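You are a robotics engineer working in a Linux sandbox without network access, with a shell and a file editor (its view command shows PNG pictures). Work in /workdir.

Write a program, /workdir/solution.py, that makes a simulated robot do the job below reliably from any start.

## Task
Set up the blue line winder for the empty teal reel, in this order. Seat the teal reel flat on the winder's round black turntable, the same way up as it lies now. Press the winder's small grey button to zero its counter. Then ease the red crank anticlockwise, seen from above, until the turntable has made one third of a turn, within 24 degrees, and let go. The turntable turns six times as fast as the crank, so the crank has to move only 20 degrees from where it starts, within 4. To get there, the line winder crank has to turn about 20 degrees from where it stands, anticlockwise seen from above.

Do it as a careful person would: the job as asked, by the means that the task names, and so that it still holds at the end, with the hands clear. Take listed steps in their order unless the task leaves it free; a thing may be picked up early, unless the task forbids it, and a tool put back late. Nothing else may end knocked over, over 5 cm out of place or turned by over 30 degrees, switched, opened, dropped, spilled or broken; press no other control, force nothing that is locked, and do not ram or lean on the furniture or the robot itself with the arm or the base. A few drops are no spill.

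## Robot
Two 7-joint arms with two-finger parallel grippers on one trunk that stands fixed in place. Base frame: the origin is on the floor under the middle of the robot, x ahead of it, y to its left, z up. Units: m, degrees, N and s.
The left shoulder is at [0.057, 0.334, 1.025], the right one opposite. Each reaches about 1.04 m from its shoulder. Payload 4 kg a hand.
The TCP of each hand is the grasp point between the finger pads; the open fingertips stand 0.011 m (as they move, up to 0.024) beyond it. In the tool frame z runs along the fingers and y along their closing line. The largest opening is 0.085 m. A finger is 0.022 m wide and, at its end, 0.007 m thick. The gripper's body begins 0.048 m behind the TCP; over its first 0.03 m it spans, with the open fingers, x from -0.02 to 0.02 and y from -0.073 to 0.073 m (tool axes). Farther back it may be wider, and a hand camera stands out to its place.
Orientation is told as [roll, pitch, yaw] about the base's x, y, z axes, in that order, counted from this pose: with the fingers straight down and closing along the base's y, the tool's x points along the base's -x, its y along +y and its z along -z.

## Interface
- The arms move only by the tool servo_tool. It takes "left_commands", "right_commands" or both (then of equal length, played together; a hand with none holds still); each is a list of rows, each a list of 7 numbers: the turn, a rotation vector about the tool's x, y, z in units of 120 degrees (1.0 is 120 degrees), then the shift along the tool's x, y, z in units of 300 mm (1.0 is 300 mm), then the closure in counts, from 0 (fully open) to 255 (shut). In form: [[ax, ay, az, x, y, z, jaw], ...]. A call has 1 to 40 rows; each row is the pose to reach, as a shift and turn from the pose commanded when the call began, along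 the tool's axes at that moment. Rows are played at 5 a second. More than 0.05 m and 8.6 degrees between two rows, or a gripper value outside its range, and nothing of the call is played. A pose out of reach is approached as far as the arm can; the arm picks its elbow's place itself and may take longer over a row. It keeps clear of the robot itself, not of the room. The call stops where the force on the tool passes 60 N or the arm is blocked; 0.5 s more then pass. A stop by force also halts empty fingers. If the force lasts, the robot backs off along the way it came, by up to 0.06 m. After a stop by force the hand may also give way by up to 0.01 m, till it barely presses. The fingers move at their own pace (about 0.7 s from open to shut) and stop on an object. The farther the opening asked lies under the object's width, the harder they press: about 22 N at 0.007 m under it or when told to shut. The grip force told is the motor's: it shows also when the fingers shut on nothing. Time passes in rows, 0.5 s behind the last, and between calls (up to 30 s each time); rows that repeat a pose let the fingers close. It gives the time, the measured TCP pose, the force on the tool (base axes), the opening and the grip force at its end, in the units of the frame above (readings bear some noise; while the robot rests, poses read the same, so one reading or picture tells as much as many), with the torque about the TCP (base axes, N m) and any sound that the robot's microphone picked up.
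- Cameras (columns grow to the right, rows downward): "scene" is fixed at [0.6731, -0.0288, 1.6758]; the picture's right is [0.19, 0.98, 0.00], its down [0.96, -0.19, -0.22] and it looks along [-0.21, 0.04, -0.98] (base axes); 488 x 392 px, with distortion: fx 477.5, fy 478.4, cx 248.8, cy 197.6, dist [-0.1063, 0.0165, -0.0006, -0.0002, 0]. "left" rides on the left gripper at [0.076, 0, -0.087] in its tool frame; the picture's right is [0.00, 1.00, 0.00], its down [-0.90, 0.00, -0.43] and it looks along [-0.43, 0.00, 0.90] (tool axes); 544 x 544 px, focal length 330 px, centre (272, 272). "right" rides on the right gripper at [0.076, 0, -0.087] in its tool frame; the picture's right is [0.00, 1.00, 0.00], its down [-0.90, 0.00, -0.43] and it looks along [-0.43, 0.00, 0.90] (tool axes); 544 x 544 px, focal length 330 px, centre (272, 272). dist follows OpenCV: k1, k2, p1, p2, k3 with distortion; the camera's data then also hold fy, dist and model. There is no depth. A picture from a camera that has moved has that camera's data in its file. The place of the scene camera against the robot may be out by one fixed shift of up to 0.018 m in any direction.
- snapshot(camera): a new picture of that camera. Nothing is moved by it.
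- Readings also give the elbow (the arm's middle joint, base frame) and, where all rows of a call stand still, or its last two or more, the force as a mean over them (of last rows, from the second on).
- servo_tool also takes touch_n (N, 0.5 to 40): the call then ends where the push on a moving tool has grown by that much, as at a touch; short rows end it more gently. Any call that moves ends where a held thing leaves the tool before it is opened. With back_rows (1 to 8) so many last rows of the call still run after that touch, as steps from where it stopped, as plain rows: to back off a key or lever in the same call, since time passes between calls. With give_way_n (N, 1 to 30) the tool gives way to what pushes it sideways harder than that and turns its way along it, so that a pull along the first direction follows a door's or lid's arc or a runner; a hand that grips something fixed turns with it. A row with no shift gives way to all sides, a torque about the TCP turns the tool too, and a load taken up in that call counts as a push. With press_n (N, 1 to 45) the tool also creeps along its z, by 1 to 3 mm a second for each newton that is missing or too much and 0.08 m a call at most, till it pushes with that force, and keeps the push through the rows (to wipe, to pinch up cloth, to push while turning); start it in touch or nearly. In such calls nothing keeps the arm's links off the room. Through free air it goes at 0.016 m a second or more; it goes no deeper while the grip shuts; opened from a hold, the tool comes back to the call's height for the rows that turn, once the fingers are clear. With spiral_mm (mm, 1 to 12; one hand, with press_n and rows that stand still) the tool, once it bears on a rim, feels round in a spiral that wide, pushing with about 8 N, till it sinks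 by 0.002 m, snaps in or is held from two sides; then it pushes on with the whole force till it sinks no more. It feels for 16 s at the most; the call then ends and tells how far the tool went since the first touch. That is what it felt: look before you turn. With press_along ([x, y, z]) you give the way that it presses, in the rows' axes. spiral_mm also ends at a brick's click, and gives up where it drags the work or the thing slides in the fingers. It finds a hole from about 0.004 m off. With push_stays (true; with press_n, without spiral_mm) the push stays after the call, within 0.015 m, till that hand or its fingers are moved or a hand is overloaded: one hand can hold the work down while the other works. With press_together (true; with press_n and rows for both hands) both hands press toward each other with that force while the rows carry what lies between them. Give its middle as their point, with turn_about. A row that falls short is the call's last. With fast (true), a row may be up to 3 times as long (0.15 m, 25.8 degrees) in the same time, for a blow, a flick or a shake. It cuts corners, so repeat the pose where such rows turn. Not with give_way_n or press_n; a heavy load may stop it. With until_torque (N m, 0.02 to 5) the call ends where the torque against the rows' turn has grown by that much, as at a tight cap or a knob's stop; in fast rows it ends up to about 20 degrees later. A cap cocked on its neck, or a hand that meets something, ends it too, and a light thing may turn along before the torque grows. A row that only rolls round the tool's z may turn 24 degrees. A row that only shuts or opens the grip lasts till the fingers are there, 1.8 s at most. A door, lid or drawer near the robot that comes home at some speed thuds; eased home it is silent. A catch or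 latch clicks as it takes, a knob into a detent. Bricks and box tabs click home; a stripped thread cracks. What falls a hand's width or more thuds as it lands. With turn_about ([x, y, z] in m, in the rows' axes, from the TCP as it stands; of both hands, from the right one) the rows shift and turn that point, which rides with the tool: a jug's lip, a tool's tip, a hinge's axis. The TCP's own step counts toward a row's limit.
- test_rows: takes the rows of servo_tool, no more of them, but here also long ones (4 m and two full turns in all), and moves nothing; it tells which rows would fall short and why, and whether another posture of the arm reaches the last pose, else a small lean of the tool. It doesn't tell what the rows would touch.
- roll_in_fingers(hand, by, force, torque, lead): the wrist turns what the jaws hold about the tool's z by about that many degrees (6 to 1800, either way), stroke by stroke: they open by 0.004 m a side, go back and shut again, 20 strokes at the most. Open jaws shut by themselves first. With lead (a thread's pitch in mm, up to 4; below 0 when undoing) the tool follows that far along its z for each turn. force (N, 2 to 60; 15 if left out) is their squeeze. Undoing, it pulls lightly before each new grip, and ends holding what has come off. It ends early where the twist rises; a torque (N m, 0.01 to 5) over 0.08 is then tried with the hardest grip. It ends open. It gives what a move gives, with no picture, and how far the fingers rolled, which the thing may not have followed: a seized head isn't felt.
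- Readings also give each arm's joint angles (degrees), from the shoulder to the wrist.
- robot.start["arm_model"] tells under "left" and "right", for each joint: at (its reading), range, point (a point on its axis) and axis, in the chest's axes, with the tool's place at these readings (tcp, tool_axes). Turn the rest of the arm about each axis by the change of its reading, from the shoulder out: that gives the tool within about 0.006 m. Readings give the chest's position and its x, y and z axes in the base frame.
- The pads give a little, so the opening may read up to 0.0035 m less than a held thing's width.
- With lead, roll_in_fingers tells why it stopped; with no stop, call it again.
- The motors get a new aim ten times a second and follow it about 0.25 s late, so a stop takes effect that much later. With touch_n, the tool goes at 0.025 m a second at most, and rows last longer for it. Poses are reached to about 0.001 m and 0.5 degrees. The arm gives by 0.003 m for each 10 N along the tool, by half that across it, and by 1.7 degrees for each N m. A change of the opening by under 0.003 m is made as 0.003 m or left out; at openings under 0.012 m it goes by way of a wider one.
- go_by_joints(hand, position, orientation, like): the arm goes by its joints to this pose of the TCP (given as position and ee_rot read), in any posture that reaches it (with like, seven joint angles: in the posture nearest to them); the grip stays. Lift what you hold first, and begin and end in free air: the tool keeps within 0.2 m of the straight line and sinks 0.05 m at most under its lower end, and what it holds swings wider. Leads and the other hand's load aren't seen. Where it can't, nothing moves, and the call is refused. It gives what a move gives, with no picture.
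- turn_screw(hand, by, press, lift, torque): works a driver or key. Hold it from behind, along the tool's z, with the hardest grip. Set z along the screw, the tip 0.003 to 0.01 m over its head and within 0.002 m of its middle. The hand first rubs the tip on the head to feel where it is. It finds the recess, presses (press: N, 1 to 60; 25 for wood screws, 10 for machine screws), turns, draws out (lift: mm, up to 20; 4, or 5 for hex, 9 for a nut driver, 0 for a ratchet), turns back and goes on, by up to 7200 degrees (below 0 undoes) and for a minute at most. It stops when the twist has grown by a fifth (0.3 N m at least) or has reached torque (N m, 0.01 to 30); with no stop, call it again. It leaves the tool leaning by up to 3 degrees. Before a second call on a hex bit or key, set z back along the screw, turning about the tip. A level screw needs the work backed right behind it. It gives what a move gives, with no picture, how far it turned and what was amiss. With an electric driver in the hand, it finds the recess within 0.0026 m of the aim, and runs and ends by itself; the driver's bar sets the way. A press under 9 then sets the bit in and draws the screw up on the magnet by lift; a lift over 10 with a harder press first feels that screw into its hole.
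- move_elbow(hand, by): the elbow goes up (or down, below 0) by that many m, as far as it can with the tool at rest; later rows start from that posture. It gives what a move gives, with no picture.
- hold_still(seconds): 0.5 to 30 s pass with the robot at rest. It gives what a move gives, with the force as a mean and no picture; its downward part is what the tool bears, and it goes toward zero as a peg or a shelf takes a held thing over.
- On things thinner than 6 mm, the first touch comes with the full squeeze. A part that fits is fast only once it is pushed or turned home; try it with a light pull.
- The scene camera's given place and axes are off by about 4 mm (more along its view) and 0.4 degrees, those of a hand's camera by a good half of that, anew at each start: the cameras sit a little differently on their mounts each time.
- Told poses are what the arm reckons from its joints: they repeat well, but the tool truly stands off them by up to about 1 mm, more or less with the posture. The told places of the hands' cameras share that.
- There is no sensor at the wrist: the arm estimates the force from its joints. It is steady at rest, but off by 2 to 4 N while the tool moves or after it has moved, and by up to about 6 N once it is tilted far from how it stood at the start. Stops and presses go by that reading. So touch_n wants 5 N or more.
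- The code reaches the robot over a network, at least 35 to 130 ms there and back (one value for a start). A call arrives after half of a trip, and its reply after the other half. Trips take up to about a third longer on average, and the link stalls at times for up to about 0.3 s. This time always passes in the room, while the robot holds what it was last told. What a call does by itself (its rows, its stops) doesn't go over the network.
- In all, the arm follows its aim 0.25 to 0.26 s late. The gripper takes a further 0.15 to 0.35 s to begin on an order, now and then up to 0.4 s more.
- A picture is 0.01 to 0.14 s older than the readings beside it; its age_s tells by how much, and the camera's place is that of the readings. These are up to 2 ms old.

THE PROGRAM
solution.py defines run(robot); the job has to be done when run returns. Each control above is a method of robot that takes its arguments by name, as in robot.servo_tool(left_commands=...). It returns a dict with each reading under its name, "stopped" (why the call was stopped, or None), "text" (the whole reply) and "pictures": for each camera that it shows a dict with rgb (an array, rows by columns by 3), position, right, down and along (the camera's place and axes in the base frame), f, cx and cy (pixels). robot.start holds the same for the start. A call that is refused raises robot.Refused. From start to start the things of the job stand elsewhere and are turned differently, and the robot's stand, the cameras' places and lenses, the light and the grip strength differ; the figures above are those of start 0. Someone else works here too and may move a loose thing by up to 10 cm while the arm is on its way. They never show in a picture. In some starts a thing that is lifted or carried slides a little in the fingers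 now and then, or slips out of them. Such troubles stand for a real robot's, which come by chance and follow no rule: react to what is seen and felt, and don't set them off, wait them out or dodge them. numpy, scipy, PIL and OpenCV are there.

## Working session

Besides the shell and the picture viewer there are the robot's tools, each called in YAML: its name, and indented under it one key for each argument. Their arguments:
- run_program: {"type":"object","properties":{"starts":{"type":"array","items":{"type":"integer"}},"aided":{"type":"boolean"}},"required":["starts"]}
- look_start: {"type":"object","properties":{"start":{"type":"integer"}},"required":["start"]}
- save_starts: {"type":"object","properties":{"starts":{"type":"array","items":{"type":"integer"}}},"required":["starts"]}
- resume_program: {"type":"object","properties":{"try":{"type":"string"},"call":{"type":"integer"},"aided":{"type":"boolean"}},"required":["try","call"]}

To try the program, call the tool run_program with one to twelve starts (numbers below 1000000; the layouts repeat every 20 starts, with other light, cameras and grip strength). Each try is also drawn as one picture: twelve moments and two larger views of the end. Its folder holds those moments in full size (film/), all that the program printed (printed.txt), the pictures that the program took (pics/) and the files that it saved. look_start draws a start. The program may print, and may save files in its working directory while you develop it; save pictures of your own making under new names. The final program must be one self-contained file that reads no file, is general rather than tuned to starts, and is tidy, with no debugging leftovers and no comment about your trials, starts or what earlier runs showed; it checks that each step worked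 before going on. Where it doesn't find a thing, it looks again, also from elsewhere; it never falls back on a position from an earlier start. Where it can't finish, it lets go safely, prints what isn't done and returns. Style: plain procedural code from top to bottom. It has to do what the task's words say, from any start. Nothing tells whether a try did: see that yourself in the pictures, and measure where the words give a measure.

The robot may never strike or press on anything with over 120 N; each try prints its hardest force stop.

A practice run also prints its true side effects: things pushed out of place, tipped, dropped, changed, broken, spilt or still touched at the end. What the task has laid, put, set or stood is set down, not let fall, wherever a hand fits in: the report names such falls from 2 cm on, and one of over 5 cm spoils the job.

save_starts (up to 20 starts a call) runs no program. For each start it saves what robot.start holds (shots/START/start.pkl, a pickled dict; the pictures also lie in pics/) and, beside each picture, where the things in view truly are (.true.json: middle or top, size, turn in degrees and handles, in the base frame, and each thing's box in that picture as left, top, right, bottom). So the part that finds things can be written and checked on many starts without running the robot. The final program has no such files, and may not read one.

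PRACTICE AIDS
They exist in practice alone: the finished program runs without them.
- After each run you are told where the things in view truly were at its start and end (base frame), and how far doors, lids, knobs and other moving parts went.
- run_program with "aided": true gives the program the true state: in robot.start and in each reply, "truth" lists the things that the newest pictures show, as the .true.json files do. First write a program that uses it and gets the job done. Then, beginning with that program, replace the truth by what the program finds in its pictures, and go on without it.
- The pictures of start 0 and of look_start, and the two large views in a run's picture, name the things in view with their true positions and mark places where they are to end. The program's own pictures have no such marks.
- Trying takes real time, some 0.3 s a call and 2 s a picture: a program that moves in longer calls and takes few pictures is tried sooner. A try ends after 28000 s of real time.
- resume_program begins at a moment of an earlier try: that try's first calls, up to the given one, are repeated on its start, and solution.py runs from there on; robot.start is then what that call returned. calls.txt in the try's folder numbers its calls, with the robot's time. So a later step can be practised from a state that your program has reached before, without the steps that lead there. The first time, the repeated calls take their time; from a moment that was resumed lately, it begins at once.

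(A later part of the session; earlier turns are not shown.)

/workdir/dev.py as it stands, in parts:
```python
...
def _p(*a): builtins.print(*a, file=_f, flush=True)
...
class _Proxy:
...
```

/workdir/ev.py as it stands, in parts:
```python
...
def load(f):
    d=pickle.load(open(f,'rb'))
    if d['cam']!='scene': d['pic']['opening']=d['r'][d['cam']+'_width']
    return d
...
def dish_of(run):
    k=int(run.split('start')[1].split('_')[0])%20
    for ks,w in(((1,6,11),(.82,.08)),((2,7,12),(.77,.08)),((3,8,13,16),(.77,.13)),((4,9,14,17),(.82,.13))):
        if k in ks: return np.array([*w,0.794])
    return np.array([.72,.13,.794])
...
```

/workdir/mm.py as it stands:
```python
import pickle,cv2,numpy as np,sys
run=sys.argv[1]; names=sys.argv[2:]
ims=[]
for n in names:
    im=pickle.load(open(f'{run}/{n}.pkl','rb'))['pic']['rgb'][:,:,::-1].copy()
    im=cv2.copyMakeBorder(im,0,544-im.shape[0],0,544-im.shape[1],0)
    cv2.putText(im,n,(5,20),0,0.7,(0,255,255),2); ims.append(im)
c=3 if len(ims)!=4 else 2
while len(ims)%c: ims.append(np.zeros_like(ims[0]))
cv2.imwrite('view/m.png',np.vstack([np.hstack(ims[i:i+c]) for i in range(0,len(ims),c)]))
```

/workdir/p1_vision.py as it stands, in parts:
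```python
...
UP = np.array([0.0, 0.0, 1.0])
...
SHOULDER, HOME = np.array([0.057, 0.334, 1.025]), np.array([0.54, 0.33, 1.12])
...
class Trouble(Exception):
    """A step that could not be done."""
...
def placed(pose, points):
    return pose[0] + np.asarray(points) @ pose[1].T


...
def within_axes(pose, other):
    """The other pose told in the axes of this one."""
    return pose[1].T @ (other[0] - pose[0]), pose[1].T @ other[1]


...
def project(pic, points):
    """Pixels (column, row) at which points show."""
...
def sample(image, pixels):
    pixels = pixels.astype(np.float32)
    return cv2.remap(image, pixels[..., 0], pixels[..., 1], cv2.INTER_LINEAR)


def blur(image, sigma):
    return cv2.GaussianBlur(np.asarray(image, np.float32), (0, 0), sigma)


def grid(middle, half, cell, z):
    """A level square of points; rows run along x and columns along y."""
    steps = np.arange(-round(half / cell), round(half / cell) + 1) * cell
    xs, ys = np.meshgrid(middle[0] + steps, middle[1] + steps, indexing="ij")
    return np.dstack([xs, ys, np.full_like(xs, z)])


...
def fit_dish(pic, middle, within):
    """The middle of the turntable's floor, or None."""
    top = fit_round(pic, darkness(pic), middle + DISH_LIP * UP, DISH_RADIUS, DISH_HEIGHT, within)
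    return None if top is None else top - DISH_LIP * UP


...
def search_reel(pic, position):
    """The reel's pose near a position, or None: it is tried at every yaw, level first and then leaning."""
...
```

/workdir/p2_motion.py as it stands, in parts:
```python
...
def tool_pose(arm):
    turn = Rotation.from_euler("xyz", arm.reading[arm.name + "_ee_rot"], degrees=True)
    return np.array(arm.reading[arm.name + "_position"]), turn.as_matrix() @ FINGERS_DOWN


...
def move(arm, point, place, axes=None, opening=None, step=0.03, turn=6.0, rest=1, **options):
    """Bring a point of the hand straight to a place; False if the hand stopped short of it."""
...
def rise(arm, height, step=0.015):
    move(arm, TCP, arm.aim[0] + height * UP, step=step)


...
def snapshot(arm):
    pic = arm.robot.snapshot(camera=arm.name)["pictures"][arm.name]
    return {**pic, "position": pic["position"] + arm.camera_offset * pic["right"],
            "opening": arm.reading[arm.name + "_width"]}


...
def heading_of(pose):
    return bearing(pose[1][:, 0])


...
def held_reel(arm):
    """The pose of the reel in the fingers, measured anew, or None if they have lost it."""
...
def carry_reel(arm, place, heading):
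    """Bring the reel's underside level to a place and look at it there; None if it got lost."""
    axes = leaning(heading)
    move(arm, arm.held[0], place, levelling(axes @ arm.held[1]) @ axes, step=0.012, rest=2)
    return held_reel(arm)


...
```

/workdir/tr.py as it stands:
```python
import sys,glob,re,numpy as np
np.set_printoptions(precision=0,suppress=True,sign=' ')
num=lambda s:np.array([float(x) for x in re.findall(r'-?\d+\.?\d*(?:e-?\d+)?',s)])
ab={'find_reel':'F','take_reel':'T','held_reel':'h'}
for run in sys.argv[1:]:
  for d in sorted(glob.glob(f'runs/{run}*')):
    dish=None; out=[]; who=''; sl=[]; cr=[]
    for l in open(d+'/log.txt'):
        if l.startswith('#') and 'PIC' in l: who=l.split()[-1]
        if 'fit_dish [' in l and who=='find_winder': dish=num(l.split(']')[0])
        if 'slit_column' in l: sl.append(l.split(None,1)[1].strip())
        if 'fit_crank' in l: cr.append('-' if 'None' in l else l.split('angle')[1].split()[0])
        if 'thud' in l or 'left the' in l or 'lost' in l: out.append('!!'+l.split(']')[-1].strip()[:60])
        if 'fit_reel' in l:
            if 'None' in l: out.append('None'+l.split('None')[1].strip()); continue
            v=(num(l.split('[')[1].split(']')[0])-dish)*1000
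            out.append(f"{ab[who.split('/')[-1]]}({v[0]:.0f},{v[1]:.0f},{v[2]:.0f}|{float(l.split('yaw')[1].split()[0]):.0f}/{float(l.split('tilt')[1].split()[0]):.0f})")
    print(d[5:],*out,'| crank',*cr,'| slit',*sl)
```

run_program:
  starts: [30,31,32]
  aided: true

```text
start 30: the program ran to its end; ended at 156 s after 103 calls; force stops 0; side effects: none; picture: runs/013_start30/film.png
truly, at the start (base frame, m): fly reel middle [0.578, 0.07, 0.783], turned -90.0 degrees; winder cradle top [0.72, 0.13, 0.794], turned -90.0 degrees; line winder zero button middle [0.665, -0.03, 0.792], slid to -0.0 (shut 0.0, open 0.003); line winder crank middle [0.709, -0.01, 0.854], turned to 0.0 degrees (shut 0.0, open 360.0); dubbing pick middle [0.544, 0.17, 0.764], turned -95.0 degrees; line wax tin middle [0.45, -0.1, 0.77], turned -90.0 degrees; wax applicator middle [0.34, -0.09, 0.78], turned -90.0 degrees; resin head fly middle [0.623, 0.268, 0.775], turned -90.0 degrees; whip finisher middle [0.552, 0.317, 0.764], turned -86.0 degrees; fly reel middle [0.578, -0.06, 0.783], turned -90.0 degrees; resin head fly middle [0.651, 0.268, 0.775], turned -90.0 degrees; cork pad middle [0.64, 0.27, 0.766], turned -90.0 degrees; line winder cradle middle [0.72, 0.13, 0.794], turned to 0.0 degrees (shut 0.0, open 360.0); line winder supply spool middle [0.78, 0.08, 0.854], turned to 0.0 degrees (shut 0.0, open 360.0); ultraviolet torch switch middle [0.644, 0.418, 0.792], turned to -18.0 degrees (shut -18.0, open 18.0); bead head hook middle [0.532, 0.465, 0.762], turned -180.0 degrees
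truly, at the end (base frame, m): fly reel middle [0.603, 0.128, 0.798], turned -98.0 degrees; winder cradle top [0.72, 0.13, 0.794], turned -90.0 degrees; line winder zero button middle [0.665, -0.03, 0.792], slid to -0.0 (shut 0.0, open 0.003); line winder crank middle [0.709, -0.01, 0.854], turned to 0.0 degrees (shut 0.0, open 360.0); ultraviolet torch switch middle [0.644, 0.418, 0.792], turned to -18.0 degrees (shut -18.0, open 18.0); whip finisher middle [0.552, 0.317, 0.764], turned -86.0 degrees; resin head fly middle [0.623, 0.268, 0.775], turned -90.0 degrees; resin head fly middle [0.651, 0.268, 0.775], turned -90.0 degrees; cork pad middle [0.64, 0.27, 0.766], turned -90.0 degrees; ultraviolet torch middle [0.645, 0.42, 0.773], turned -15.0 degrees; bead head hook middle [0.532, 0.465, 0.762], turned -180.0 degrees; dubbing pick middle [0.543, 0.17, 0.764], turned -96.0 degrees; drying wheel clip disc middle [0.844, 0.46, 0.895], turned to -0.0 degrees (shut 0.0, open 360.0); bead head hook middle [0.532, 0.525, 0.762], turned -180.0 degrees; hook hone middle [0.77, 0.3, 0.768], turned -10.0 degrees; line winder cradle middle [0.72, 0.13, 0.794], turned to 0.0 degrees (shut 0.0, open 360.0)
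truly, parts that move: line winder zero button slides from 0 (shut) to 3 (open) mm: -0 at the start, -0 to -0 on the way, -0 at the end; line winder crank turns from 0 (shut) to 360 (open) degrees: 0 at the start, 0 to 0 on the way, 0 at the end; line winder cradle turns from 0 (shut) to 360 (open) degrees: 0 at the start, 0 to 0 on the way, 0 at the end; line winder supply spool turns from 0 (shut) to 360 (open) degrees: 0 at the start, 0 to 0 on the way, 0 at the end; ultraviolet torch switch turns from -18 (shut) to 18 (open) degrees: -18 at the start, -18 to -18 on the way, -18 at the end; drying wheel clip disc turns from 0 (shut) to 360 (open) degrees: -0 at the start, -0 to -0 on the way, -0 at the end
Not done: seating the reel, zeroing the counter, turning the crank; the reel would not go into the turntable.

start 31: the program ran to its end; ended at 150 s after 101 calls; force stops 0; side effects: none; picture: runs/013_start31/film.png
truly, at the start (base frame, m): fly reel middle [0.678, 0.02, 0.783], turned -90.0 degrees; winder cradle top [0.82, 0.08, 0.794], turned -90.0 degrees; line winder zero button middle [0.765, -0.08, 0.792], slid to -0.0 (shut 0.0, open 0.003); line winder crank middle [0.809, -0.06, 0.854], turned to 0.0 degrees (shut 0.0, open 360.0); wax applicator middle [0.44, -0.14, 0.78], turned -90.0 degrees; line wax tin middle [0.55, -0.15, 0.77], turned -90.0 degrees; dubbing pick middle [0.644, 0.12, 0.764], turned -95.0 degrees; whip finisher middle [0.652, 0.267, 0.764], turned -86.0 degrees; resin head fly middle [0.723, 0.218, 0.775], turned -90.0 degrees; fly reel middle [0.678, -0.11, 0.783], turned -90.0 degrees
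truly, at the end (base frame, m): fly reel middle [0.715, 0.08, 0.801], turned -68.0 degrees; winder cradle top [0.82, 0.08, 0.794], turned -94.0 degrees; line winder zero button middle [0.765, -0.08, 0.792], slid to -0.0 (shut 0.0, open 0.003); line winder crank middle [0.809, -0.06, 0.854], turned to -0.7 degrees (shut 0.0, open 360.0); whip finisher middle [0.652, 0.267, 0.764], turned -86.0 degrees; ultraviolet torch switch middle [0.744, 0.368, 0.792], turned to -18.0 degrees (shut -18.0, open 18.0); line wax tin middle [0.55, -0.15, 0.77], turned -90.0 degrees; wax applicator middle [0.44, -0.14, 0.78], turned -90.0 degrees; ultraviolet torch middle [0.745, 0.37, 0.773], turned -15.0 degrees; resin head fly middle [0.723, 0.218, 0.775], turned -90.0 degrees; dubbing pick middle [0.644, 0.12, 0.764], turned -95.0 degrees; resin head fly middle [0.751, 0.218, 0.775], turned -90.0 degrees; cork pad middle [0.74, 0.22, 0.766], turned -90.0 degrees; fly reel middle [0.678, -0.11, 0.783], turned -90.0 degrees
truly, parts that move: line winder zero button slides from 0 (shut) to 3 (open) mm: -0 at the start, -0 to -0 on the way, -0 at the end; line winder crank turns from 0 (shut) to 360 (open) degrees: 0 at the start, -0.7 to 0 on the way, -0.7 at the end; ultraviolet torch switch turns from -18 (shut) to 18 (open) degrees: -18 at the start, -18 to -18 on the way, -18 at the end; line winder supply spool turns from 0 (shut) to 360 (open) degrees: 0 at the start, -5.6 to 0 on the way, -5.6 at the end; line winder cradle turns from 0 (shut) to 360 (open) degrees: 0 at the start, -4.2 to 0 on the way, -4.2 at the end
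Not done: seating the reel, zeroing the counter, turning the crank; the reel would not go into the turntable.

start 32: the program ran to its end; ended at 317 s after 225 calls; force stops 0; side effects: none; picture: runs/013_start32/film.png
truly, at the start (base frame, m): fly reel middle [0.628, 0.02, 0.783], turned -90.0 degrees; winder cradle top [0.77, 0.08, 0.794], turned -90.0 degrees; line winder zero button middle [0.715, -0.08, 0.792], slid to -0.0 (shut 0.0, open 0.003); line winder crank middle [0.759, -0.06, 0.854], turned to 0.0 degrees (shut 0.0, open 360.0); wax applicator middle [0.39, -0.14, 0.78], turned -90.0 degrees; line wax tin middle [0.5, -0.15, 0.77], turned -90.0 degrees; dubbing pick middle [0.594, 0.12, 0.764], turned -95.0 degrees; whip finisher middle [0.602, 0.267, 0.764], turned -86.0 degrees; resin head fly middle [0.673, 0.218, 0.775], turned -90.0 degrees; fly reel middle [0.628, -0.11, 0.783], turned -90.0 degrees; cork pad middle [0.69, 0.22, 0.766], turned -90.0 degrees; resin head fly middle [0.701, 0.218, 0.775], turned -90.0 degrees; bead head hook middle [0.582, 0.415, 0.762], turned -180.0 degrees; ultraviolet torch switch middle [0.694, 0.368, 0.792], turned to -18.0 degrees (shut -18.0, open 18.0); line winder cradle middle [0.77, 0.08, 0.794], turned to 0.0 degrees (shut 0.0, open 360.0)
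truly, at the end (base frame, m): fly reel middle [0.768, 0.082, 0.817], turned 52.0 degrees; winder cradle top [0.77, 0.08, 0.794], turned 31.0 degrees; line winder zero button middle [0.715, -0.08, 0.792], slid to -0.0 (shut 0.0, open 0.003); line winder crank middle [0.761, -0.071, 0.854], turned to 20.1 degrees (shut 0.0, open 360.0); whip finisher middle [0.602, 0.267, 0.764], turned -86.0 degrees; ultraviolet torch switch middle [0.694, 0.368, 0.792], turned to -18.0 degrees (shut -18.0, open 18.0); bead head hook middle [0.582, 0.415, 0.762], turned -180.0 degrees; ultraviolet torch middle [0.695, 0.37, 0.773], turned -15.0 degrees; resin head fly middle [0.673, 0.218, 0.775], turned -90.0 degrees; resin head fly middle [0.701, 0.218, 0.775], turned -90.0 degrees; line wax tin middle [0.5, -0.15, 0.77], turned -90.0 degrees; cork pad middle [0.69, 0.22, 0.766], turned -90.0 degrees; dubbing pick middle [0.594, 0.12, 0.764], turned -95.0 degrees; bead head hook middle [0.582, 0.535, 0.762], turned -180.0 degrees; wax applicator middle [0.39, -0.14, 0.78], turned -90.0 degrees; fly reel middle [0.628, -0.11, 0.783], turned -90.0 degrees
truly, parts that move: line winder zero button slides from 0 (shut) to 3 (open) mm: -0 at the start, -0 to 3 on the way, -0 at the end; line winder crank turns from 0 (shut) to 360 (open) degrees: 0 at the start, -0.5 to 20.1 on the way, 20.1 at the end; ultraviolet torch switch turns from -18 (shut) to 18 (open) degrees: -18 at the start, -18 to -18 on the way, -18 at the end; line winder cradle turns from 0 (shut) to 360 (open) degrees: 0 at the start, -3 to 120.8 on the way, 120.8 at the end; rotary vise crank turns from 0 (shut) to 360 (open) degrees: 0 at the start, 0 to 0 on the way, 0 at the end; line winder supply spool turns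 from 0 (shut) to 360 (open) degrees: 0 at the start, -3.9 to 161.1 on the way, 161.1 at the end
```

```bash
cd /workdir && sed -i "s/        if 'thud' in l/        if 'DROP' in l: out.append('\\\\n   '+l.strip())\n        if 'thud' in l/" tr.py && python tr.py 013 | cut -c1-700; grep -n "DROP" runs/013_start30/log.txt
```

```text
013_start30 F(-145,-60,-35|-90/0) T(-144,-60,-34|-90/0) h(-144,-60,-34|-90/0) h(-145,-60,10|-92/1) h(-116,0,14|-92/0) 
   DROP -0.115 0 F(-134,-16,-34|-65/0) T(-134,-15,-34|-65/0) h(-134,-16,-34|-65/0) h(-135,-15,14|-85/0) h(-99,0,13|-85/0) 
   DROP -0.1 0 F(-107,-2,-15|-90/4) T(-100,-1,-17|-90/24) F(-118,-3,-17|-99/3) T(-112,-2,-19|-99/21) F(-117,-3,-17|-99/5) T(-112,-1,-19|-99/20) F(-117,-3,-17|-100/6) T(-112,-1,-19|-99/20) F(-117,-3,-17|-100/5) T(-112,-2,-19|-99/20) F(-117,-2,-17|-99/5) T(-112,-1,-19|-99/20) F(-117,-2,-16|-99/5) T(-112,-1,-19|-99/20) F(-117,-3,-17|-100/6) T(-112,-2,-18|-99/20) F(-118,-2,-17|-99/5) T(-112,-1,-19|-99/20) F(-117,-3,-17|-100/6) | crank -0.37 | slit 272.0 [0.86] 265.0 [0.75]
013_start31 F(-144,-61,-35|-90/1) T(-145,-61,-35|-90/1) h(-145,-61,-35|-90/0) h(-145,-61,13|-89/0) h(-73,-1,14|-90/0) 
   DROP -0.072 0 F(-101,1,-11|-86/11) T(-93,3,-14|-86/27) F(-100,4,-16|-84/6) T(-93,3,-15|-85/27) None[0.78 0.99] F(-93,3,-14|-86/28) T(-93,2,-13|-86/28) h(-93,2,-13|-86/28) h(-92,2,13|-84/2) h(-55,-0,14|-84/0) 
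   DROP -0.055 0 F(-104,0,-16|-64/8) T(-97,-2,-15|-67/25) F(-104,-0,-16|-64/3) T(-97,-2,-17|-67/26) F(-104,-1,-15|-64/4) T(-98,-2,-16|-67/26) F(-104,-1,-15|-64/3) T(-97,-2,-17|-67/26) F(-104,-0,-16|-64/4) T(-97,-2,-17|-67/26) F(-104,-0,-15|-64/3) T(-97,-1,-17|-67/26) F(-104,-1,-15|-64/3) T(-97,-2,-17|-67/26) F(-104,-1,-16|-65/2) | crank 0.12 | slit 269.0 [0.75] 269.0 [0.75]
013_start32 F(-145,-60,-35|-90/1) T(-144,-60,-35|-90/0) h(-144,-60,-35|-90/0) h(-144,-60,13|-90/0) h(-82,-0,14|-90/0) 
   DROP -0.082 0 F(-117,6,-21|-91/9) T(-113,6,-19|-91/19) h(-113,7,-18|-91/20) h(-113,5,9|-91/0) h(-94,1,13|-91/0) 
   DROP -0.094 0 F(-99,-7,-15|-82/14) T(-94,-9,-13|-84/27) h(-99,-8,-14|-76/25) h(-102,-9,13|-72/2) h(-107,1,13|-72/0) 
   DROP -0.107 0 F(-122,1,-23|-69/13) T(-120,0,-23|-69/14) h(-119,1,-23|-69/14) None[0.63 0.43] h(-124,-2,2|-68/6) h(-76,0,13|-68/1) 
   DROP -0.076 0 F(-108,-1,-10|-54/4) T(-100,-1,-17|-56/24) !!stopped in row 4 (left hand): the held thing left the tool;  F(-119,-13,-18|-53/6) T(-113,-12,-19|-54/20) F(-122,-17,-23|-55/14) T(-120,-17,-22|-55/14) h(-120,-18,-23|-55/14) h(-121,-17,13|-84/0) h(-1,-1,14|-80/1) h(1,-0,14|-80/0) h(1,-0,7|-80/0) h(-0,-1,14|-80/0) h(0,-1,7|-79/0) h(0,0,14|-79/0) h(1,-1,7|-79/0) h(-0,0,14|-79/0) h(-1,-0,7|-77/1) h(-0,-0,14|-77/0) h(0,1,7|-75/1) h(-1,-0,14|-73/0) h(-1,0,7|-72/1) h(-1,0,14|-72/0) h(-1,1,6|-72/1) h(-0,0,15|-72/0) h(-1,1,6|-71/1) h(-0,0,14|-71/0) h(-0,1,7|-71/1) h(0,1,14|-70/0) h(0,1,7|-70/0) h(-0,1,14|-70/0) h(0,-0,6|-70/1) h(0,1,14|-70/0) h(0,1,7|-70/0) h(-0,1,14|-70/0) h(1,0,7|-70/0
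65:   DROP -0.115 0
105:   DROP -0.1 0
```

```bash
cd /workdir && grep -n "DROP" runs/013_start32/log.txt | tail -1; awk '/DROP -0.076/{f=1} f' runs/013_start32/log.txt | sed -e 's/ q\[[^]]*\]//' -e 's/seat_reel\///' | grep -v "miss\|spot_reel" | cut -c1-170 | sed -n '36,82p'; python tr.py 013_start32 | tail -1 | cut -c690-
```

```text
188:   DROP -0.076 0
      fit_reel [0.6486 0.063  0.7668] yaw -55.0 tilt 13.6 [0.97 0.94]
#105 t=164.6 take_reel left [0.6437, 0.028, 0.8474] [3.2, 43.6, -148.5] F[-1.0, 2.0, -0.2] w0.026
#106 PIC p32 left take_reel
      fit_reel [0.6501 0.0633 0.7675] yaw -54.7 tilt 14.1 [0.97 0.34]
#107 t=168.5 take_reel left [0.6505, 0.031, 0.8239] [3.1, 43.6, -148.5] F[-1.5, 0.7, 1.3] w0.026 stopped in row 16 (left hand): the force on the tool changed by as much a
#108 t=169.4 take_reel left [0.6502, 0.0307, 0.8251] [3.2, 43.6, -148.5] F[-1.2, 0.2, -0.5] w0.026
#109 t=171.4 take_reel/set_fingers left [0.6502, 0.0307, 0.8253] [3.2, 43.6, -148.5] F[-1.0, 0.2, 0.0] w0.0087
#110 PIC p33 left take_reel/held_reel
        TRUE fly reel [0.646, 0.062, 0.794] -55.0 14
      fit_reel [0.6507 0.0629 0.7671] yaw -54.6 tilt 13.9 [0.96 0.42]
#111 t=173.7 put_reel/put_reel/carry_reel left [0.6476, 0.0321, 0.8632] [-0.2, 30.1, 179.7] F[-0.9, -0.2, -2.7] w0.0087
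#112 PIC p34 left put_reel/put_reel/carry_reel/held_reel
        TRUE fly reel [0.652, 0.063, 0.831] -84.0 0
      fit_reel [0.6496 0.063  0.8033] yaw -83.7 tilt 0.2 [0.96 0.42]
#113 t=177.0 put_reel/put_reel/carry_reel left [0.7689, 0.0492, 0.8638] [-0.3, 30.1, 179.7] F[-1.4, 1.3, -0.2] w0.0087
#114 PIC p35 left put_reel/put_reel/carry_reel/held_reel
        TRUE fly reel [0.771, 0.08, 0.831] -80.0 1
      fit_reel [0.7695 0.0796 0.8039] yaw -80.1 tilt 1.1 [0.97 0.39]
#115 t=178.3 put_reel/put_reel/carry_reel left [0.7716, 0.0492, 0.8638] [-0.5, 28.8, 179.5] F[-0.9, 0.8, -1.7] w0.0087
#116 PIC p36 left put_reel/put_reel/carry_reel/held_reel
        TRUE fly reel [0.773, 0.08, 0.831] -80.0 0
      fit_reel [0.771 0.08  0.804] yaw -80.1 tilt 0.3 [0.97 0.39]
#117 t=180.8 put_reel/put_reel left [0.7719, 0.0497, 0.8566] [-0.4, 29.0, 179.6] F[0.0, 2.7, 1.9] w0.0087 stopped in row 9 (left hand): the force on the tool changed by a
#118 PIC p37 left put_reel/put_reel/held_reel
        TRUE fly reel [0.773, 0.08, 0.824] -80.0 0
        TRUE line winder cradle [0.77, 0.08, 0.794] -2.3
      fit_reel [0.7717 0.0803 0.7971] yaw -80.1 tilt 0.2 [0.97 0.39]
#119 t=182.1 put_reel/put_reel/rise left [0.7715, 0.0498, 0.8631] [-0.4, 29.0, 179.6] F[-1.7, 1.6, -3.4] w0.0087
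#120 t=183.2 put_reel/put_reel/carry_reel left [0.7708, 0.0491, 0.8636] [-0.4, 29.0, 179.6] F[-0.9, 1.8, -3.8] w0.0087
#121 PIC p38 left put_reel/put_reel/carry_reel/held_reel
        TRUE fly reel [0.772, 0.08, 0.831] -80.0 0
        TRUE line winder crank [0.759, -0.06, 0.854] -0.5
        TRUE line winder cradle [0.77, 0.08, 0.794] -3.0
      fit_reel [0.7702 0.0797 0.8041] yaw -80.0 tilt 0.1 [0.97 0.39]
#122 t=185.8 put_reel/put_reel left [0.7715, 0.0492, 0.8565] [-0.4, 29.1, 179.6] F[-1.4, 0.3, 0.3] w0.0087 stopped in row 9 (left hand): the force on the tool changed by 
#123 PIC p39 left put_reel/put_reel/held_reel
        TRUE line winder cradle [0.77, 0.08, 0.794] -2.6
      fit_reel [0.7708 0.0796 0.7969] yaw -79.4 tilt 0.1 [0.97 0.39]
#124 t=187.3 put_reel/put_reel/rise left [0.7708, 0.0495, 0.8633] [-0.4, 29.0, 179.6] F[-0.6, 0.7, -3.8] w0.0087
#125 t=188.4 put_reel/put_reel/carry_reel left [0.7718, 0.0503, 0.8633] [-0.4, 29.0, 179.6] F[-1.5, 1.0, -2.8] w0.0087
#126 PIC p40 left put_reel/put_reel/carry_reel/held_reel
        TRUE fly reel [0.773, 0.081, 0.831] -80.0 0
        TRUE line winder cradle [0.77, 0.08, 0.794] -2.7
      fit_reel [0.7707 0.0808 0.8036] yaw -79.3 tilt 0.3 [0.97 0.39]
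#127 t=190.8 put_reel/put_reel left [0.7723, 0.0493, 0.8567] [-0.4, 29.1, 179.6] F[-1.3, 0.2, 1.1] w0.0087 stopped in row 8 (left hand): the force on the tool changed by 
#128 PIC p41 left put_reel/put_reel/held_reel
        TRUE fly reel [0.773, 0.08, 0.824] -79.0 0
1,0,7|-70/0) h(0,0,14|-70/0) h(1,1,6|-69/1) h(0,0,14|-69/0) h(0,1,7|-69/0) h(1,1,14|-69/0) h(0,-0,7|-69/1) h(0,0,14|-69/0) h(1,0,1|-69/0) F(-0,-0,1|-69/1) F(0,0,1|53/0) | crank -0.28 -0.40 19.57 20.01 | slit 278.0 [0.64] 268.0 [0.64]
```

```bash
cd /workdir && grep "fit_dish" runs/013_start32/log.txt; awk '/DROP -0.076/{f=1} f' runs/013_start32/log.txt | grep "TRUE fly" | tail -28 | awk '{printf "%s%s%s %s | ", $4,$5,$6,$7}'; echo; awk '/DROP -0.076/{f=1} f' runs/013_start32/log.txt | grep "stopped" | sed -e 's/ q\[[^]]*\]//' | cut -c1-120 | tail -8; python mm.py runs/013_start32 p05 p37 p39
```

```text
      fit_dish [0.7744 0.0775 0.7988] [0.95]
      fit_dish [0.7701 0.0801 0.7893] [0.98]
      fit_dish [0.7705 0.0804 0.7899] [1.]
[0.773,0.08,0.824] -80.0 | [0.772,0.08,0.831] -80.0 | [0.773,0.081,0.831] -80.0 | [0.773,0.08,0.824] -79.0 | [0.772,0.08,0.831] -79.0 | [0.772,0.08,0.824] -77.0 | [0.772,0.08,0.831] -77.0 | [0.773,0.081,0.824] -75.0 | [0.771,0.081,0.831] -73.0 | [0.771,0.081,0.824] -72.0 | [0.772,0.081,0.831] -72.0 | [0.772,0.081,0.824] -72.0 | [0.772,0.081,0.832] -72.0 | [0.772,0.081,0.824] -71.0 | [0.772,0.081,0.832] -71.0 | [0.772,0.081,0.831] -70.0 | [0.773,0.081,0.824] -70.0 | [0.772,0.082,0.831] -70.0 | [0.773,0.081,0.823] -70.0 | [0.773,0.082,0.831] -70.0 | [0.773,0.081,0.823] -69.0 | [0.772,0.081,0.831] -69.0 | [0.772,0.081,0.824] -69.0 | [0.773,0.081,0.831] -69.0 | [0.773,0.081,0.818] -69.0 | [0.773,0.081,0.817] -69.0 | [0.768,0.082,0.817] 51.0 | [0.768,0.082,0.817] 52.0 | 
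#167 t=231.8 seat_reel/put_reel/put_reel left [0.775, 0.0515, 0.8554] [0.1, 33.7, 179.9] F[-0.8, -1.8, 2.2] w0.0085 stop
#172 t=236.7 seat_reel/put_reel/put_reel left [0.7747, 0.0517, 0.8559] [-0.2, 34.2, 179.7] F[-1.6, 1.0, 1.4] w0.0085 sto
#177 t=241.5 seat_reel/put_reel/put_reel left [0.775, 0.0515, 0.8557] [0.0, 34.3, 179.7] F[0.0, -0.1, -0.2] w0.0085 stop
#182 t=246.6 seat_reel/put_reel/put_reel left [0.775, 0.0511, 0.8547] [-0.6, 34.4, 179.6] F[-0.3, -1.0, 0.0] w0.0085 sto
#187 t=251.8 seat_reel/put_reel/put_reel left [0.7751, 0.0519, 0.8555] [0.1, 34.3, 180.0] F[-1.5, 0.7, -0.4] w0.0085 sto
#192 t=256.9 seat_reel/put_reel/put_reel left [0.7756, 0.0518, 0.855] [0.1, 34.8, 179.9] F[-0.5, 2.4, -0.5] w0.0085 stop
#197 t=262.8 seat_reel/put_reel/put_reel left [0.7748, 0.0513, 0.8495] [-0.5, 35.6, 179.6] F[-1.4, 1.9, 1.6] w0.0085 sto
#207 t=283.4 press_button/lower right [0.7155, -0.0819, 0.8177] [0.1, 29.7, -155.1] F[0.2, 0.6, 1.3] w0.0 heard: click s
```

View /workdir/view/m.png

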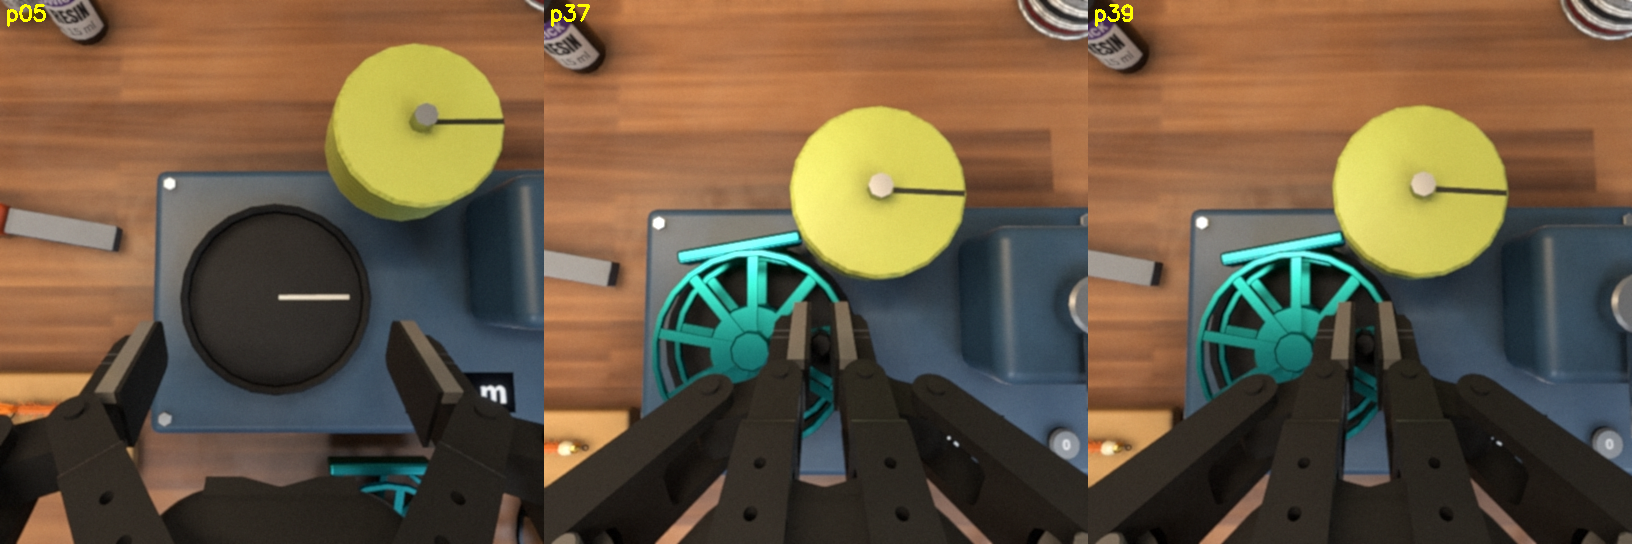

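```bash
cd /workdir && grep -n "" runs/013_start32/calls.txt | sed -n '114,120p' | cut -c1-150; cat > exp2.py <<'EOF'

def run(robot):
    robot = _Proxy(robot)
    arm = SimpleNamespace(robot=robot, name='left', shoulder=SHOULDER, home=HOME, reading=robot.start, opening=0.0, camera_offset=0.0, held=None)
    arm.reading = robot.hold_still2() if False else robot.r.hold_still(seconds=0.5)
    arm.aim = tool_pose(arm)
    pic = snapshot(arm)
    arm.camera_offset = (272 - 278) * 0.0003
    reel = search_reel(snapshot(arm), np.array([0.7705, 0.0804, 0.804]))
    arm.held = within_axes(tool_pose(arm), reel)
    def tr():
        t = robot.r.snapshot(camera='left')['truth']
        r = max([x for x in t if x['name'] == 'fly reel'], key=lambda x: x['centre'][1])
        return r['centre'], r['yaw'], r['tilt'], [x.get('now') for x in t if x['name'] == 'line winder cradle']
    dish = np.array([0.7705, 0.0804, 0.7899])
    for dx, dy in ((0,0),(2,0),(-2,0),(0,2),(0,-2),(2,2),(-2,2),(2,-2),(-2,-2)):
        d = np.array([dx, dy, 0]) / 1000
        carry_reel(arm, dish + d + 0.012 * UP, 0)
        move(arm, arm.held[0], dish + d - 0.004 * UP, step=0.0015, rest=0, touch_n=7)
        reel = held_reel(arm)
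        print(dx, dy, np.round((reel[0] - dish) * 1000, 1), np.round(np.degrees(reel[1][:2, 2]), 1), arm.reading['left_wrist_force'], arm.reading['left_wrist_torque'], tr())
        rise(arm, dish[2] + 0.012 - reel[0][2], step=0.005)
EOF
cat p1_vision.py p2_motion.py dev.py exp2.py > solution.py; python -c "import solution"
```

```text
114:114 177.1 s snapshot
115:115 178.3 s servo_tool
116:116 178.4 s snapshot
117:117 180.8 s servo_tool
118:118 180.8 s snapshot
119:119 182.1 s servo_tool
120:120 183.2 s servo_tool
```

resume_program:
  try: "013_start32"
  call: 116
  aided: true

```text
start 32: the program ran to its end; ended at 225 s after 57 calls; force stops 0; side effects: reel teal is still touched; picture: runs/014_start32/film.png
truly, at the start (base frame, m): fly reel middle [0.628, 0.02, 0.783], turned -90.0 degrees; winder cradle top [0.77, 0.08, 0.794], turned -90.0 degrees; line winder zero button middle [0.715, -0.08, 0.792], slid to -0.0 (shut 0.0, open 0.003); line winder crank middle [0.759, -0.06, 0.854], turned to 0.0 degrees (shut 0.0, open 360.0); wax applicator middle [0.39, -0.14, 0.78], turned -90.0 degrees; line wax tin middle [0.5, -0.15, 0.77], turned -90.0 degrees; dubbing pick middle [0.594, 0.12, 0.764], turned -95.0 degrees; whip finisher middle [0.602, 0.267, 0.764], turned -86.0 degrees; resin head fly middle [0.673, 0.218, 0.775], turned -90.0 degrees; fly reel middle [0.628, -0.11, 0.783], turned -90.0 degrees; cork pad middle [0.69, 0.22, 0.766], turned -90.0 degrees; resin head fly middle [0.701, 0.218, 0.775], turned -90.0 degrees; bead head hook middle [0.582, 0.415, 0.762], turned -180.0 degrees; ultraviolet torch switch middle [0.694, 0.368, 0.792], turned to -18.0 degrees (shut -18.0, open 18.0); line winder cradle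 middle [0.77, 0.08, 0.794], turned to 0.0 degrees (shut 0.0, open 360.0)
truly, at the end (base frame, m): fly reel middle [0.771, 0.079, 0.83], turned -69.0 degrees; winder cradle top [0.77, 0.08, 0.794], turned -83.0 degrees; line winder zero button middle [0.715, -0.08, 0.792], slid to -0.0 (shut 0.0, open 0.003); line winder crank middle [0.759, -0.061, 0.854], turned to 1.1 degrees (shut 0.0, open 360.0); line winder supply spool middle [0.83, 0.03, 0.854], turned to 9.0 degrees (shut 0.0, open 360.0); line winder cradle middle [0.77, 0.08, 0.794], turned to 6.8 degrees (shut 0.0, open 360.0); resin head fly middle [0.701, 0.218, 0.775], turned -90.0 degrees; cork pad middle [0.69, 0.22, 0.766], turned -90.0 degrees; resin head fly middle [0.673, 0.218, 0.775], turned -90.0 degrees; fly reel middle [0.628, -0.11, 0.783], turned -90.0 degrees; hook hone middle [0.82, 0.25, 0.768], turned -10.0 degrees; resin bottle middle [0.96, 0.21, 0.798], turned -98.0 degrees; bead vial middle [1.03, 0.056, 0.788], turned -96.0 degrees; bead vial middle [1.03, 0.03, 0.788], turned -89.0 degrees; bead vial middle [1.03, 0.082, 0.788], turned -89.0 degrees; tippet spool middle [1.0, -0.12, 0.815], turned -106.0 degrees
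truly, parts that move: line winder zero button slides from 0 (shut) to 3 (open) mm: -0 at the start, -0 to -0 on the way, -0 at the end; line winder crank turns from 0 (shut) to 360 (open) degrees: 0 at the start, -0.5 to 1.1 on the way, 1.1 at the end; ultraviolet torch switch turns from -18 (shut) to 18 (open) degrees: -18 at the start, -18 to -18 on the way, -18 at the end; line winder cradle turns from 0 (shut) to 360 (open) degrees: 0 at the start, -3 to 6.8 on the way, 6.8 at the end; line winder supply spool turns from 0 (shut) to 360 (open) degrees: 0 at the start, -4 to 9 on the way, 9 at the end
0 0 [-0.3  0.6  7.1] [ 0.5 -0.7] [-1.2, 0.5, 0.5] [-0.09, -0.22, 0.11] ([0.772, 0.081, 0.824], -78.0, 1, [-1.2])
2 0 [ 0.6 -0.2  6.3] [-2.2 -1.2] [-0.6, 1.6, 0.7] [-0.17, 0.0, -0.01] ([0.772, 0.081, 0.824], -72.0, 2, [4.8])
-2 0 [-1.9 -0.   6.7] [0.2 0. ] [-1.0, -0.1, 1.1] [-0.09, 0.0, 0.15] ([0.771, 0.081, 0.824], -71.0, 0, [6.0])
0 2 [1.1 1.4 6.9] [-0.1 -0.1] [0.3, 1.1, 1.5] [-0.24, 0.09, -0.02] ([0.773, 0.083, 0.824], -71.0, 0, [5.9])
0 -2 [ 0.8 -1.5  6.5] [ 0.1 -0.1] [-1.1, 1.5, 2.2] [-0.32, -0.01, -0.08] ([0.773, 0.08, 0.824], -70.0, 0, [5.4])
2 2 [2.2 1.9 6.8] [ 0.  -0.2] [-0.2, -0.1, 0.2] [-0.08, 0.01, 0.09] ([0.775, 0.084, 0.824], -69.0, 0, [5.3])
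-2 2 [-1.5  3.1  6.6] [ 0.3 -0.3] [-0.6, 0.9, 2.5] [-0.2, 0.06, 0.06] ([0.771, 0.084, 0.824], -69.0, 0, [5.8])
2 -2 [ 3.6 -1.4  6.3] [-1. -0.] [-0.5, 0.3, 0.8] [-0.17, -0.09, 0.08] ([0.776, 0.08, 0.824], -69.0, 1, [6.0])
-2 -2 [-1.7 -0.9  6.4] [ 0.  -0.3] [-1.2, -0.2, 1.8] [-0.06, -0.1, 0.09] ([0.771, 0.08, 0.824], -69.0, 0, [6.4])
```

```bash
cd /workdir && cat > t8.py <<'EOF'
from ev import *
ims=[]; prof=[]
for run in ['013_start32','012_start14','012_start16']:
    d=load(f'runs/{run}/p05.pkl'); p=d['pic']; W=fit_dish(p,dish_of(run),0.01)
    g=grid(W,0.058,0.0002,W[2]+0.006)[::-1,::-1]
    im=sample(p['rgb'].astype(np.float32).mean(2),project(p,g))
    lo,hi=np.percentile(im[np.hypot(*(g-W)[...,:2].transpose(2,0,1))<0.049],[1,96])
    ims.append((np.clip((blur(im,1.5)-lo)/(hi-lo)*0.8+0.1,0,1)*255).astype(np.uint8))
cv2.imwrite('view/m.png',np.hstack(ims))
EOF
python t8.py
```

```text
(no output)
```

View /workdir/view/m.png

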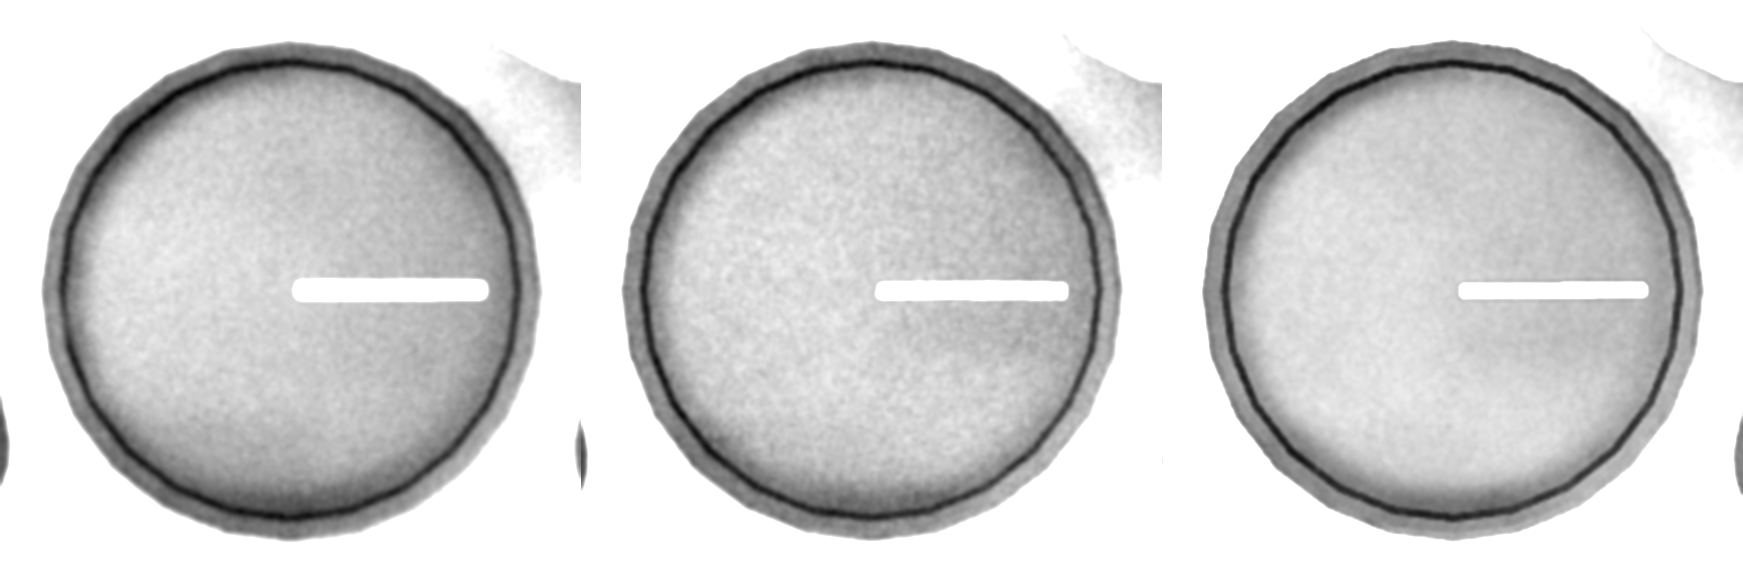

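```bash
cd /workdir && cat > exp2.py <<'EOF'

def put_reel(arm, winder, heading):
    robot = arm.robot; dish = winder[0]
    start = placed(arm.aim, arm.held[0])
    carry_reel(arm, np.array([*start[:2], dish[2] + 0.014]), heading)
    carry_reel(arm, dish + 0.014 * UP, heading)
    for h in [*range(0, 57, 4), *range(-4, -49, -4)]:
        carry_reel(arm, dish + 0.012 * UP, h)
        move(arm, arm.held[0], dish - 0.006 * UP, step=0.0015, rest=0, touch_n=6)
        reel = held_reel(arm)
        t = pickle.load(open('p%02d.pkl' % robot.n, 'rb'))['truth']
        c = [x.get('now') for x in t if x['name'] == 'line winder cradle'] or [6 * x.get('now') for x in t if x['name'] == 'line winder crank'] or [np.nan]
        _p('EXP', h, 'rel %.1f' % (heading_of(reel) - c[0]), 'cr', c[0], np.round((reel[0] - dish) * 1000, 1), 'IN' if reel[0][2] - dish[2] < 0.003 else '')
        rise(arm, dish[2] + 0.012 - reel[0][2], step=0.005)
    raise Trouble('end')
EOF
cat p1_vision.py p2_motion.py dev.py exp2.py > solution.py; python -c "import solution"
```

```text
(no output)
```

run_program:
  starts: [10]
  aided: true

```text
start 10: the program ran to its end; ended at 216 s after 167 calls; force stops 0; side effects: none; picture: runs/015_start10/film.png
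truly, at the start (base frame, m): fly reel middle [0.578, 0.07, 0.783], turned -90.0 degrees; winder cradle top [0.72, 0.13, 0.794], turned -90.0 degrees; line winder zero button middle [0.665, -0.03, 0.792], slid to -0.0 (shut 0.0, open 0.003); line winder crank middle [0.709, -0.01, 0.854], turned to 0.0 degrees (shut 0.0, open 360.0); dubbing pick middle [0.544, 0.17, 0.764], turned -95.0 degrees; resin head fly middle [0.624, 0.268, 0.775], turned -90.0 degrees; line wax tin middle [0.45, -0.1, 0.77], turned -90.0 degrees; wax applicator middle [0.34, -0.09, 0.78], turned -90.0 degrees; whip finisher middle [0.553, 0.317, 0.764], turned -86.0 degrees; resin head fly middle [0.652, 0.268, 0.775], turned -90.0 degrees; cork pad middle [0.64, 0.27, 0.766], turned -90.0 degrees; fly reel middle [0.578, -0.06, 0.783], turned -90.0 degrees; line winder cradle middle [0.72, 0.13, 0.794], turned to 0.0 degrees (shut 0.0, open 360.0); line winder supply spool middle [0.78, 0.08, 0.854], turned to 0.0 degrees (shut 0.0, open 360.0); ultraviolet torch switch middle [0.645, 0.418, 0.792], turned to -18.0 degrees (shut -18.0, open 18.0); bead head hook middle [0.532, 0.465, 0.762], turned -180.0 degrees
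truly, at the end (base frame, m): fly reel middle [0.72, 0.126, 0.817], turned -159.0 degrees; winder cradle top [0.72, 0.13, 0.794], turned -99.0 degrees; line winder zero button middle [0.665, -0.03, 0.792], slid to -0.0 (shut 0.0, open 0.003); line winder crank middle [0.709, -0.009, 0.854], turned to -1.5 degrees (shut 0.0, open 360.0); ultraviolet torch switch middle [0.645, 0.418, 0.792], turned to -18.0 degrees (shut -18.0, open 18.0); whip finisher middle [0.553, 0.317, 0.764], turned -86.0 degrees; resin head fly middle [0.624, 0.268, 0.775], turned -90.0 degrees; resin head fly middle [0.652, 0.268, 0.775], turned -90.0 degrees; cork pad middle [0.64, 0.27, 0.766], turned -90.0 degrees; ultraviolet torch middle [0.645, 0.42, 0.773], turned -15.0 degrees; bead head hook middle [0.532, 0.465, 0.762], turned -180.0 degrees; dubbing pick middle [0.544, 0.17, 0.764], turned -95.0 degrees; bead head hook middle [0.532, 0.525, 0.762], turned -180.0 degrees; hook hone middle [0.77, 0.3, 0.768], turned -10.0 degrees; line winder cradle middle [0.72, 0.13, 0.794], turned to -8.8 degrees (shut 0.0, open 360.0); line wax tin middle [0.45, -0.1, 0.77], turned -90.0 degrees
truly, parts that move: line winder zero button slides from 0 (shut) to 3 (open) mm: -0 at the start, -0 to -0 on the way, -0 at the end; line winder crank turns from 0 (shut) to 360 (open) degrees: 0 at the start, -1.9 to 0 on the way, -1.5 at the end; line winder cradle turns from 0 (shut) to 360 (open) degrees: 0 at the start, -11.1 to 0 on the way, -8.8 at the end; line winder supply spool turns from 0 (shut) to 360 (open) degrees: 0 at the start, -14.8 to 0 on the way, -11.7 at the end; ultraviolet torch switch turns from -18 (shut) to 18 (open) degrees: -18 at the start, -18 to -18 on the way, -18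 at the end; drying wheel clip disc turns from 0 (shut) to 360 (open) degrees: -0 at the start, -0 to -0 on the way, -0 at the end
Not done: seating the reel, zeroing the counter, turning the crank; end.
```

```bash
cd /workdir && grep EXP runs/015*/log.txt
```

```text
EXP 0 rel -94.6 cr -4.9 [-0.7  0.3  4.2] 
EXP 4 rel -91.2 cr -6.1 [ 1.1 -0.4  0.2] IN
EXP 8 rel -87.3 cr -6.1 [ 0.8  0.1 -0.1] IN
EXP 12 rel -91.5 cr -7.9 [ 4.9 -0.7  6.4] 
EXP 16 rel -87.1 cr -8.5 [-0.1 -0.5  0.1] IN
EXP 20 rel -84.7 cr -7.3 [0.4 0.2 0.5] IN
EXP 24 rel -80.7 cr -7.3 [ 0.4 -0.2  5.7] 
EXP 28 rel -76.8 cr -7.2 [0.6 0.6 6.7] 
EXP 32 rel -72.7 cr -7.6 [0.5 0.3 6.7] 
EXP 36 rel -68.6 cr -7.1 [0.2 0.2 6. ] 
EXP 40 rel -61.6 cr -9.3 [1.5 1.1 4.7] 
EXP 44 rel -56.6 cr -10.3 [ 0.5 -0.4  0.8] IN
EXP 48 rel -55.8 cr -7.4 [0.1 0.2 6.3] 
EXP 52 rel -50.3 cr -9.0 [1.4 1.6 6.4] 
EXP 56 rel -46.8 cr -8.8 [-0.2  0.9  7. ] 
EXP -4 rel -107.9 cr -8.2 [-0.4 -0.5  6.7] 
EXP -8 rel -111.1 cr -9.2 [0.3 0.5 6. ] 
EXP -12 rel -115.1 cr -9.5 [-0.5  0.2  6.7] 
EXP -16 rel -119.7 cr -8.9 [ 0.4 -0.1  0.4] IN
EXP -20 rel -124.9 cr -7.8 [ 0.3 -0.4  6.7] 
EXP -24 rel -129.4 cr -7.0 [0.8 0.5 6.9] 
EXP -28 rel -132.6 cr -7.8 [-0.1  0.6  7.1] 
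EXP -32 rel -137.1 cr -7.6 [ 0.8 -0.8  7.2] 
EXP -36 rel -142.2 cr -6.5 [ 1.6 -0.6  7. ] 
EXP -40 rel -148.7 cr -3.8 [ 1.2 -0.4  6.6] 
EXP -44 rel -153.0 cr -3.3 [ 1.3 -0.2  1.1] IN
EXP -48 rel -155.6 cr -4.5 [ 0.9 -0.3  7. ] 
```

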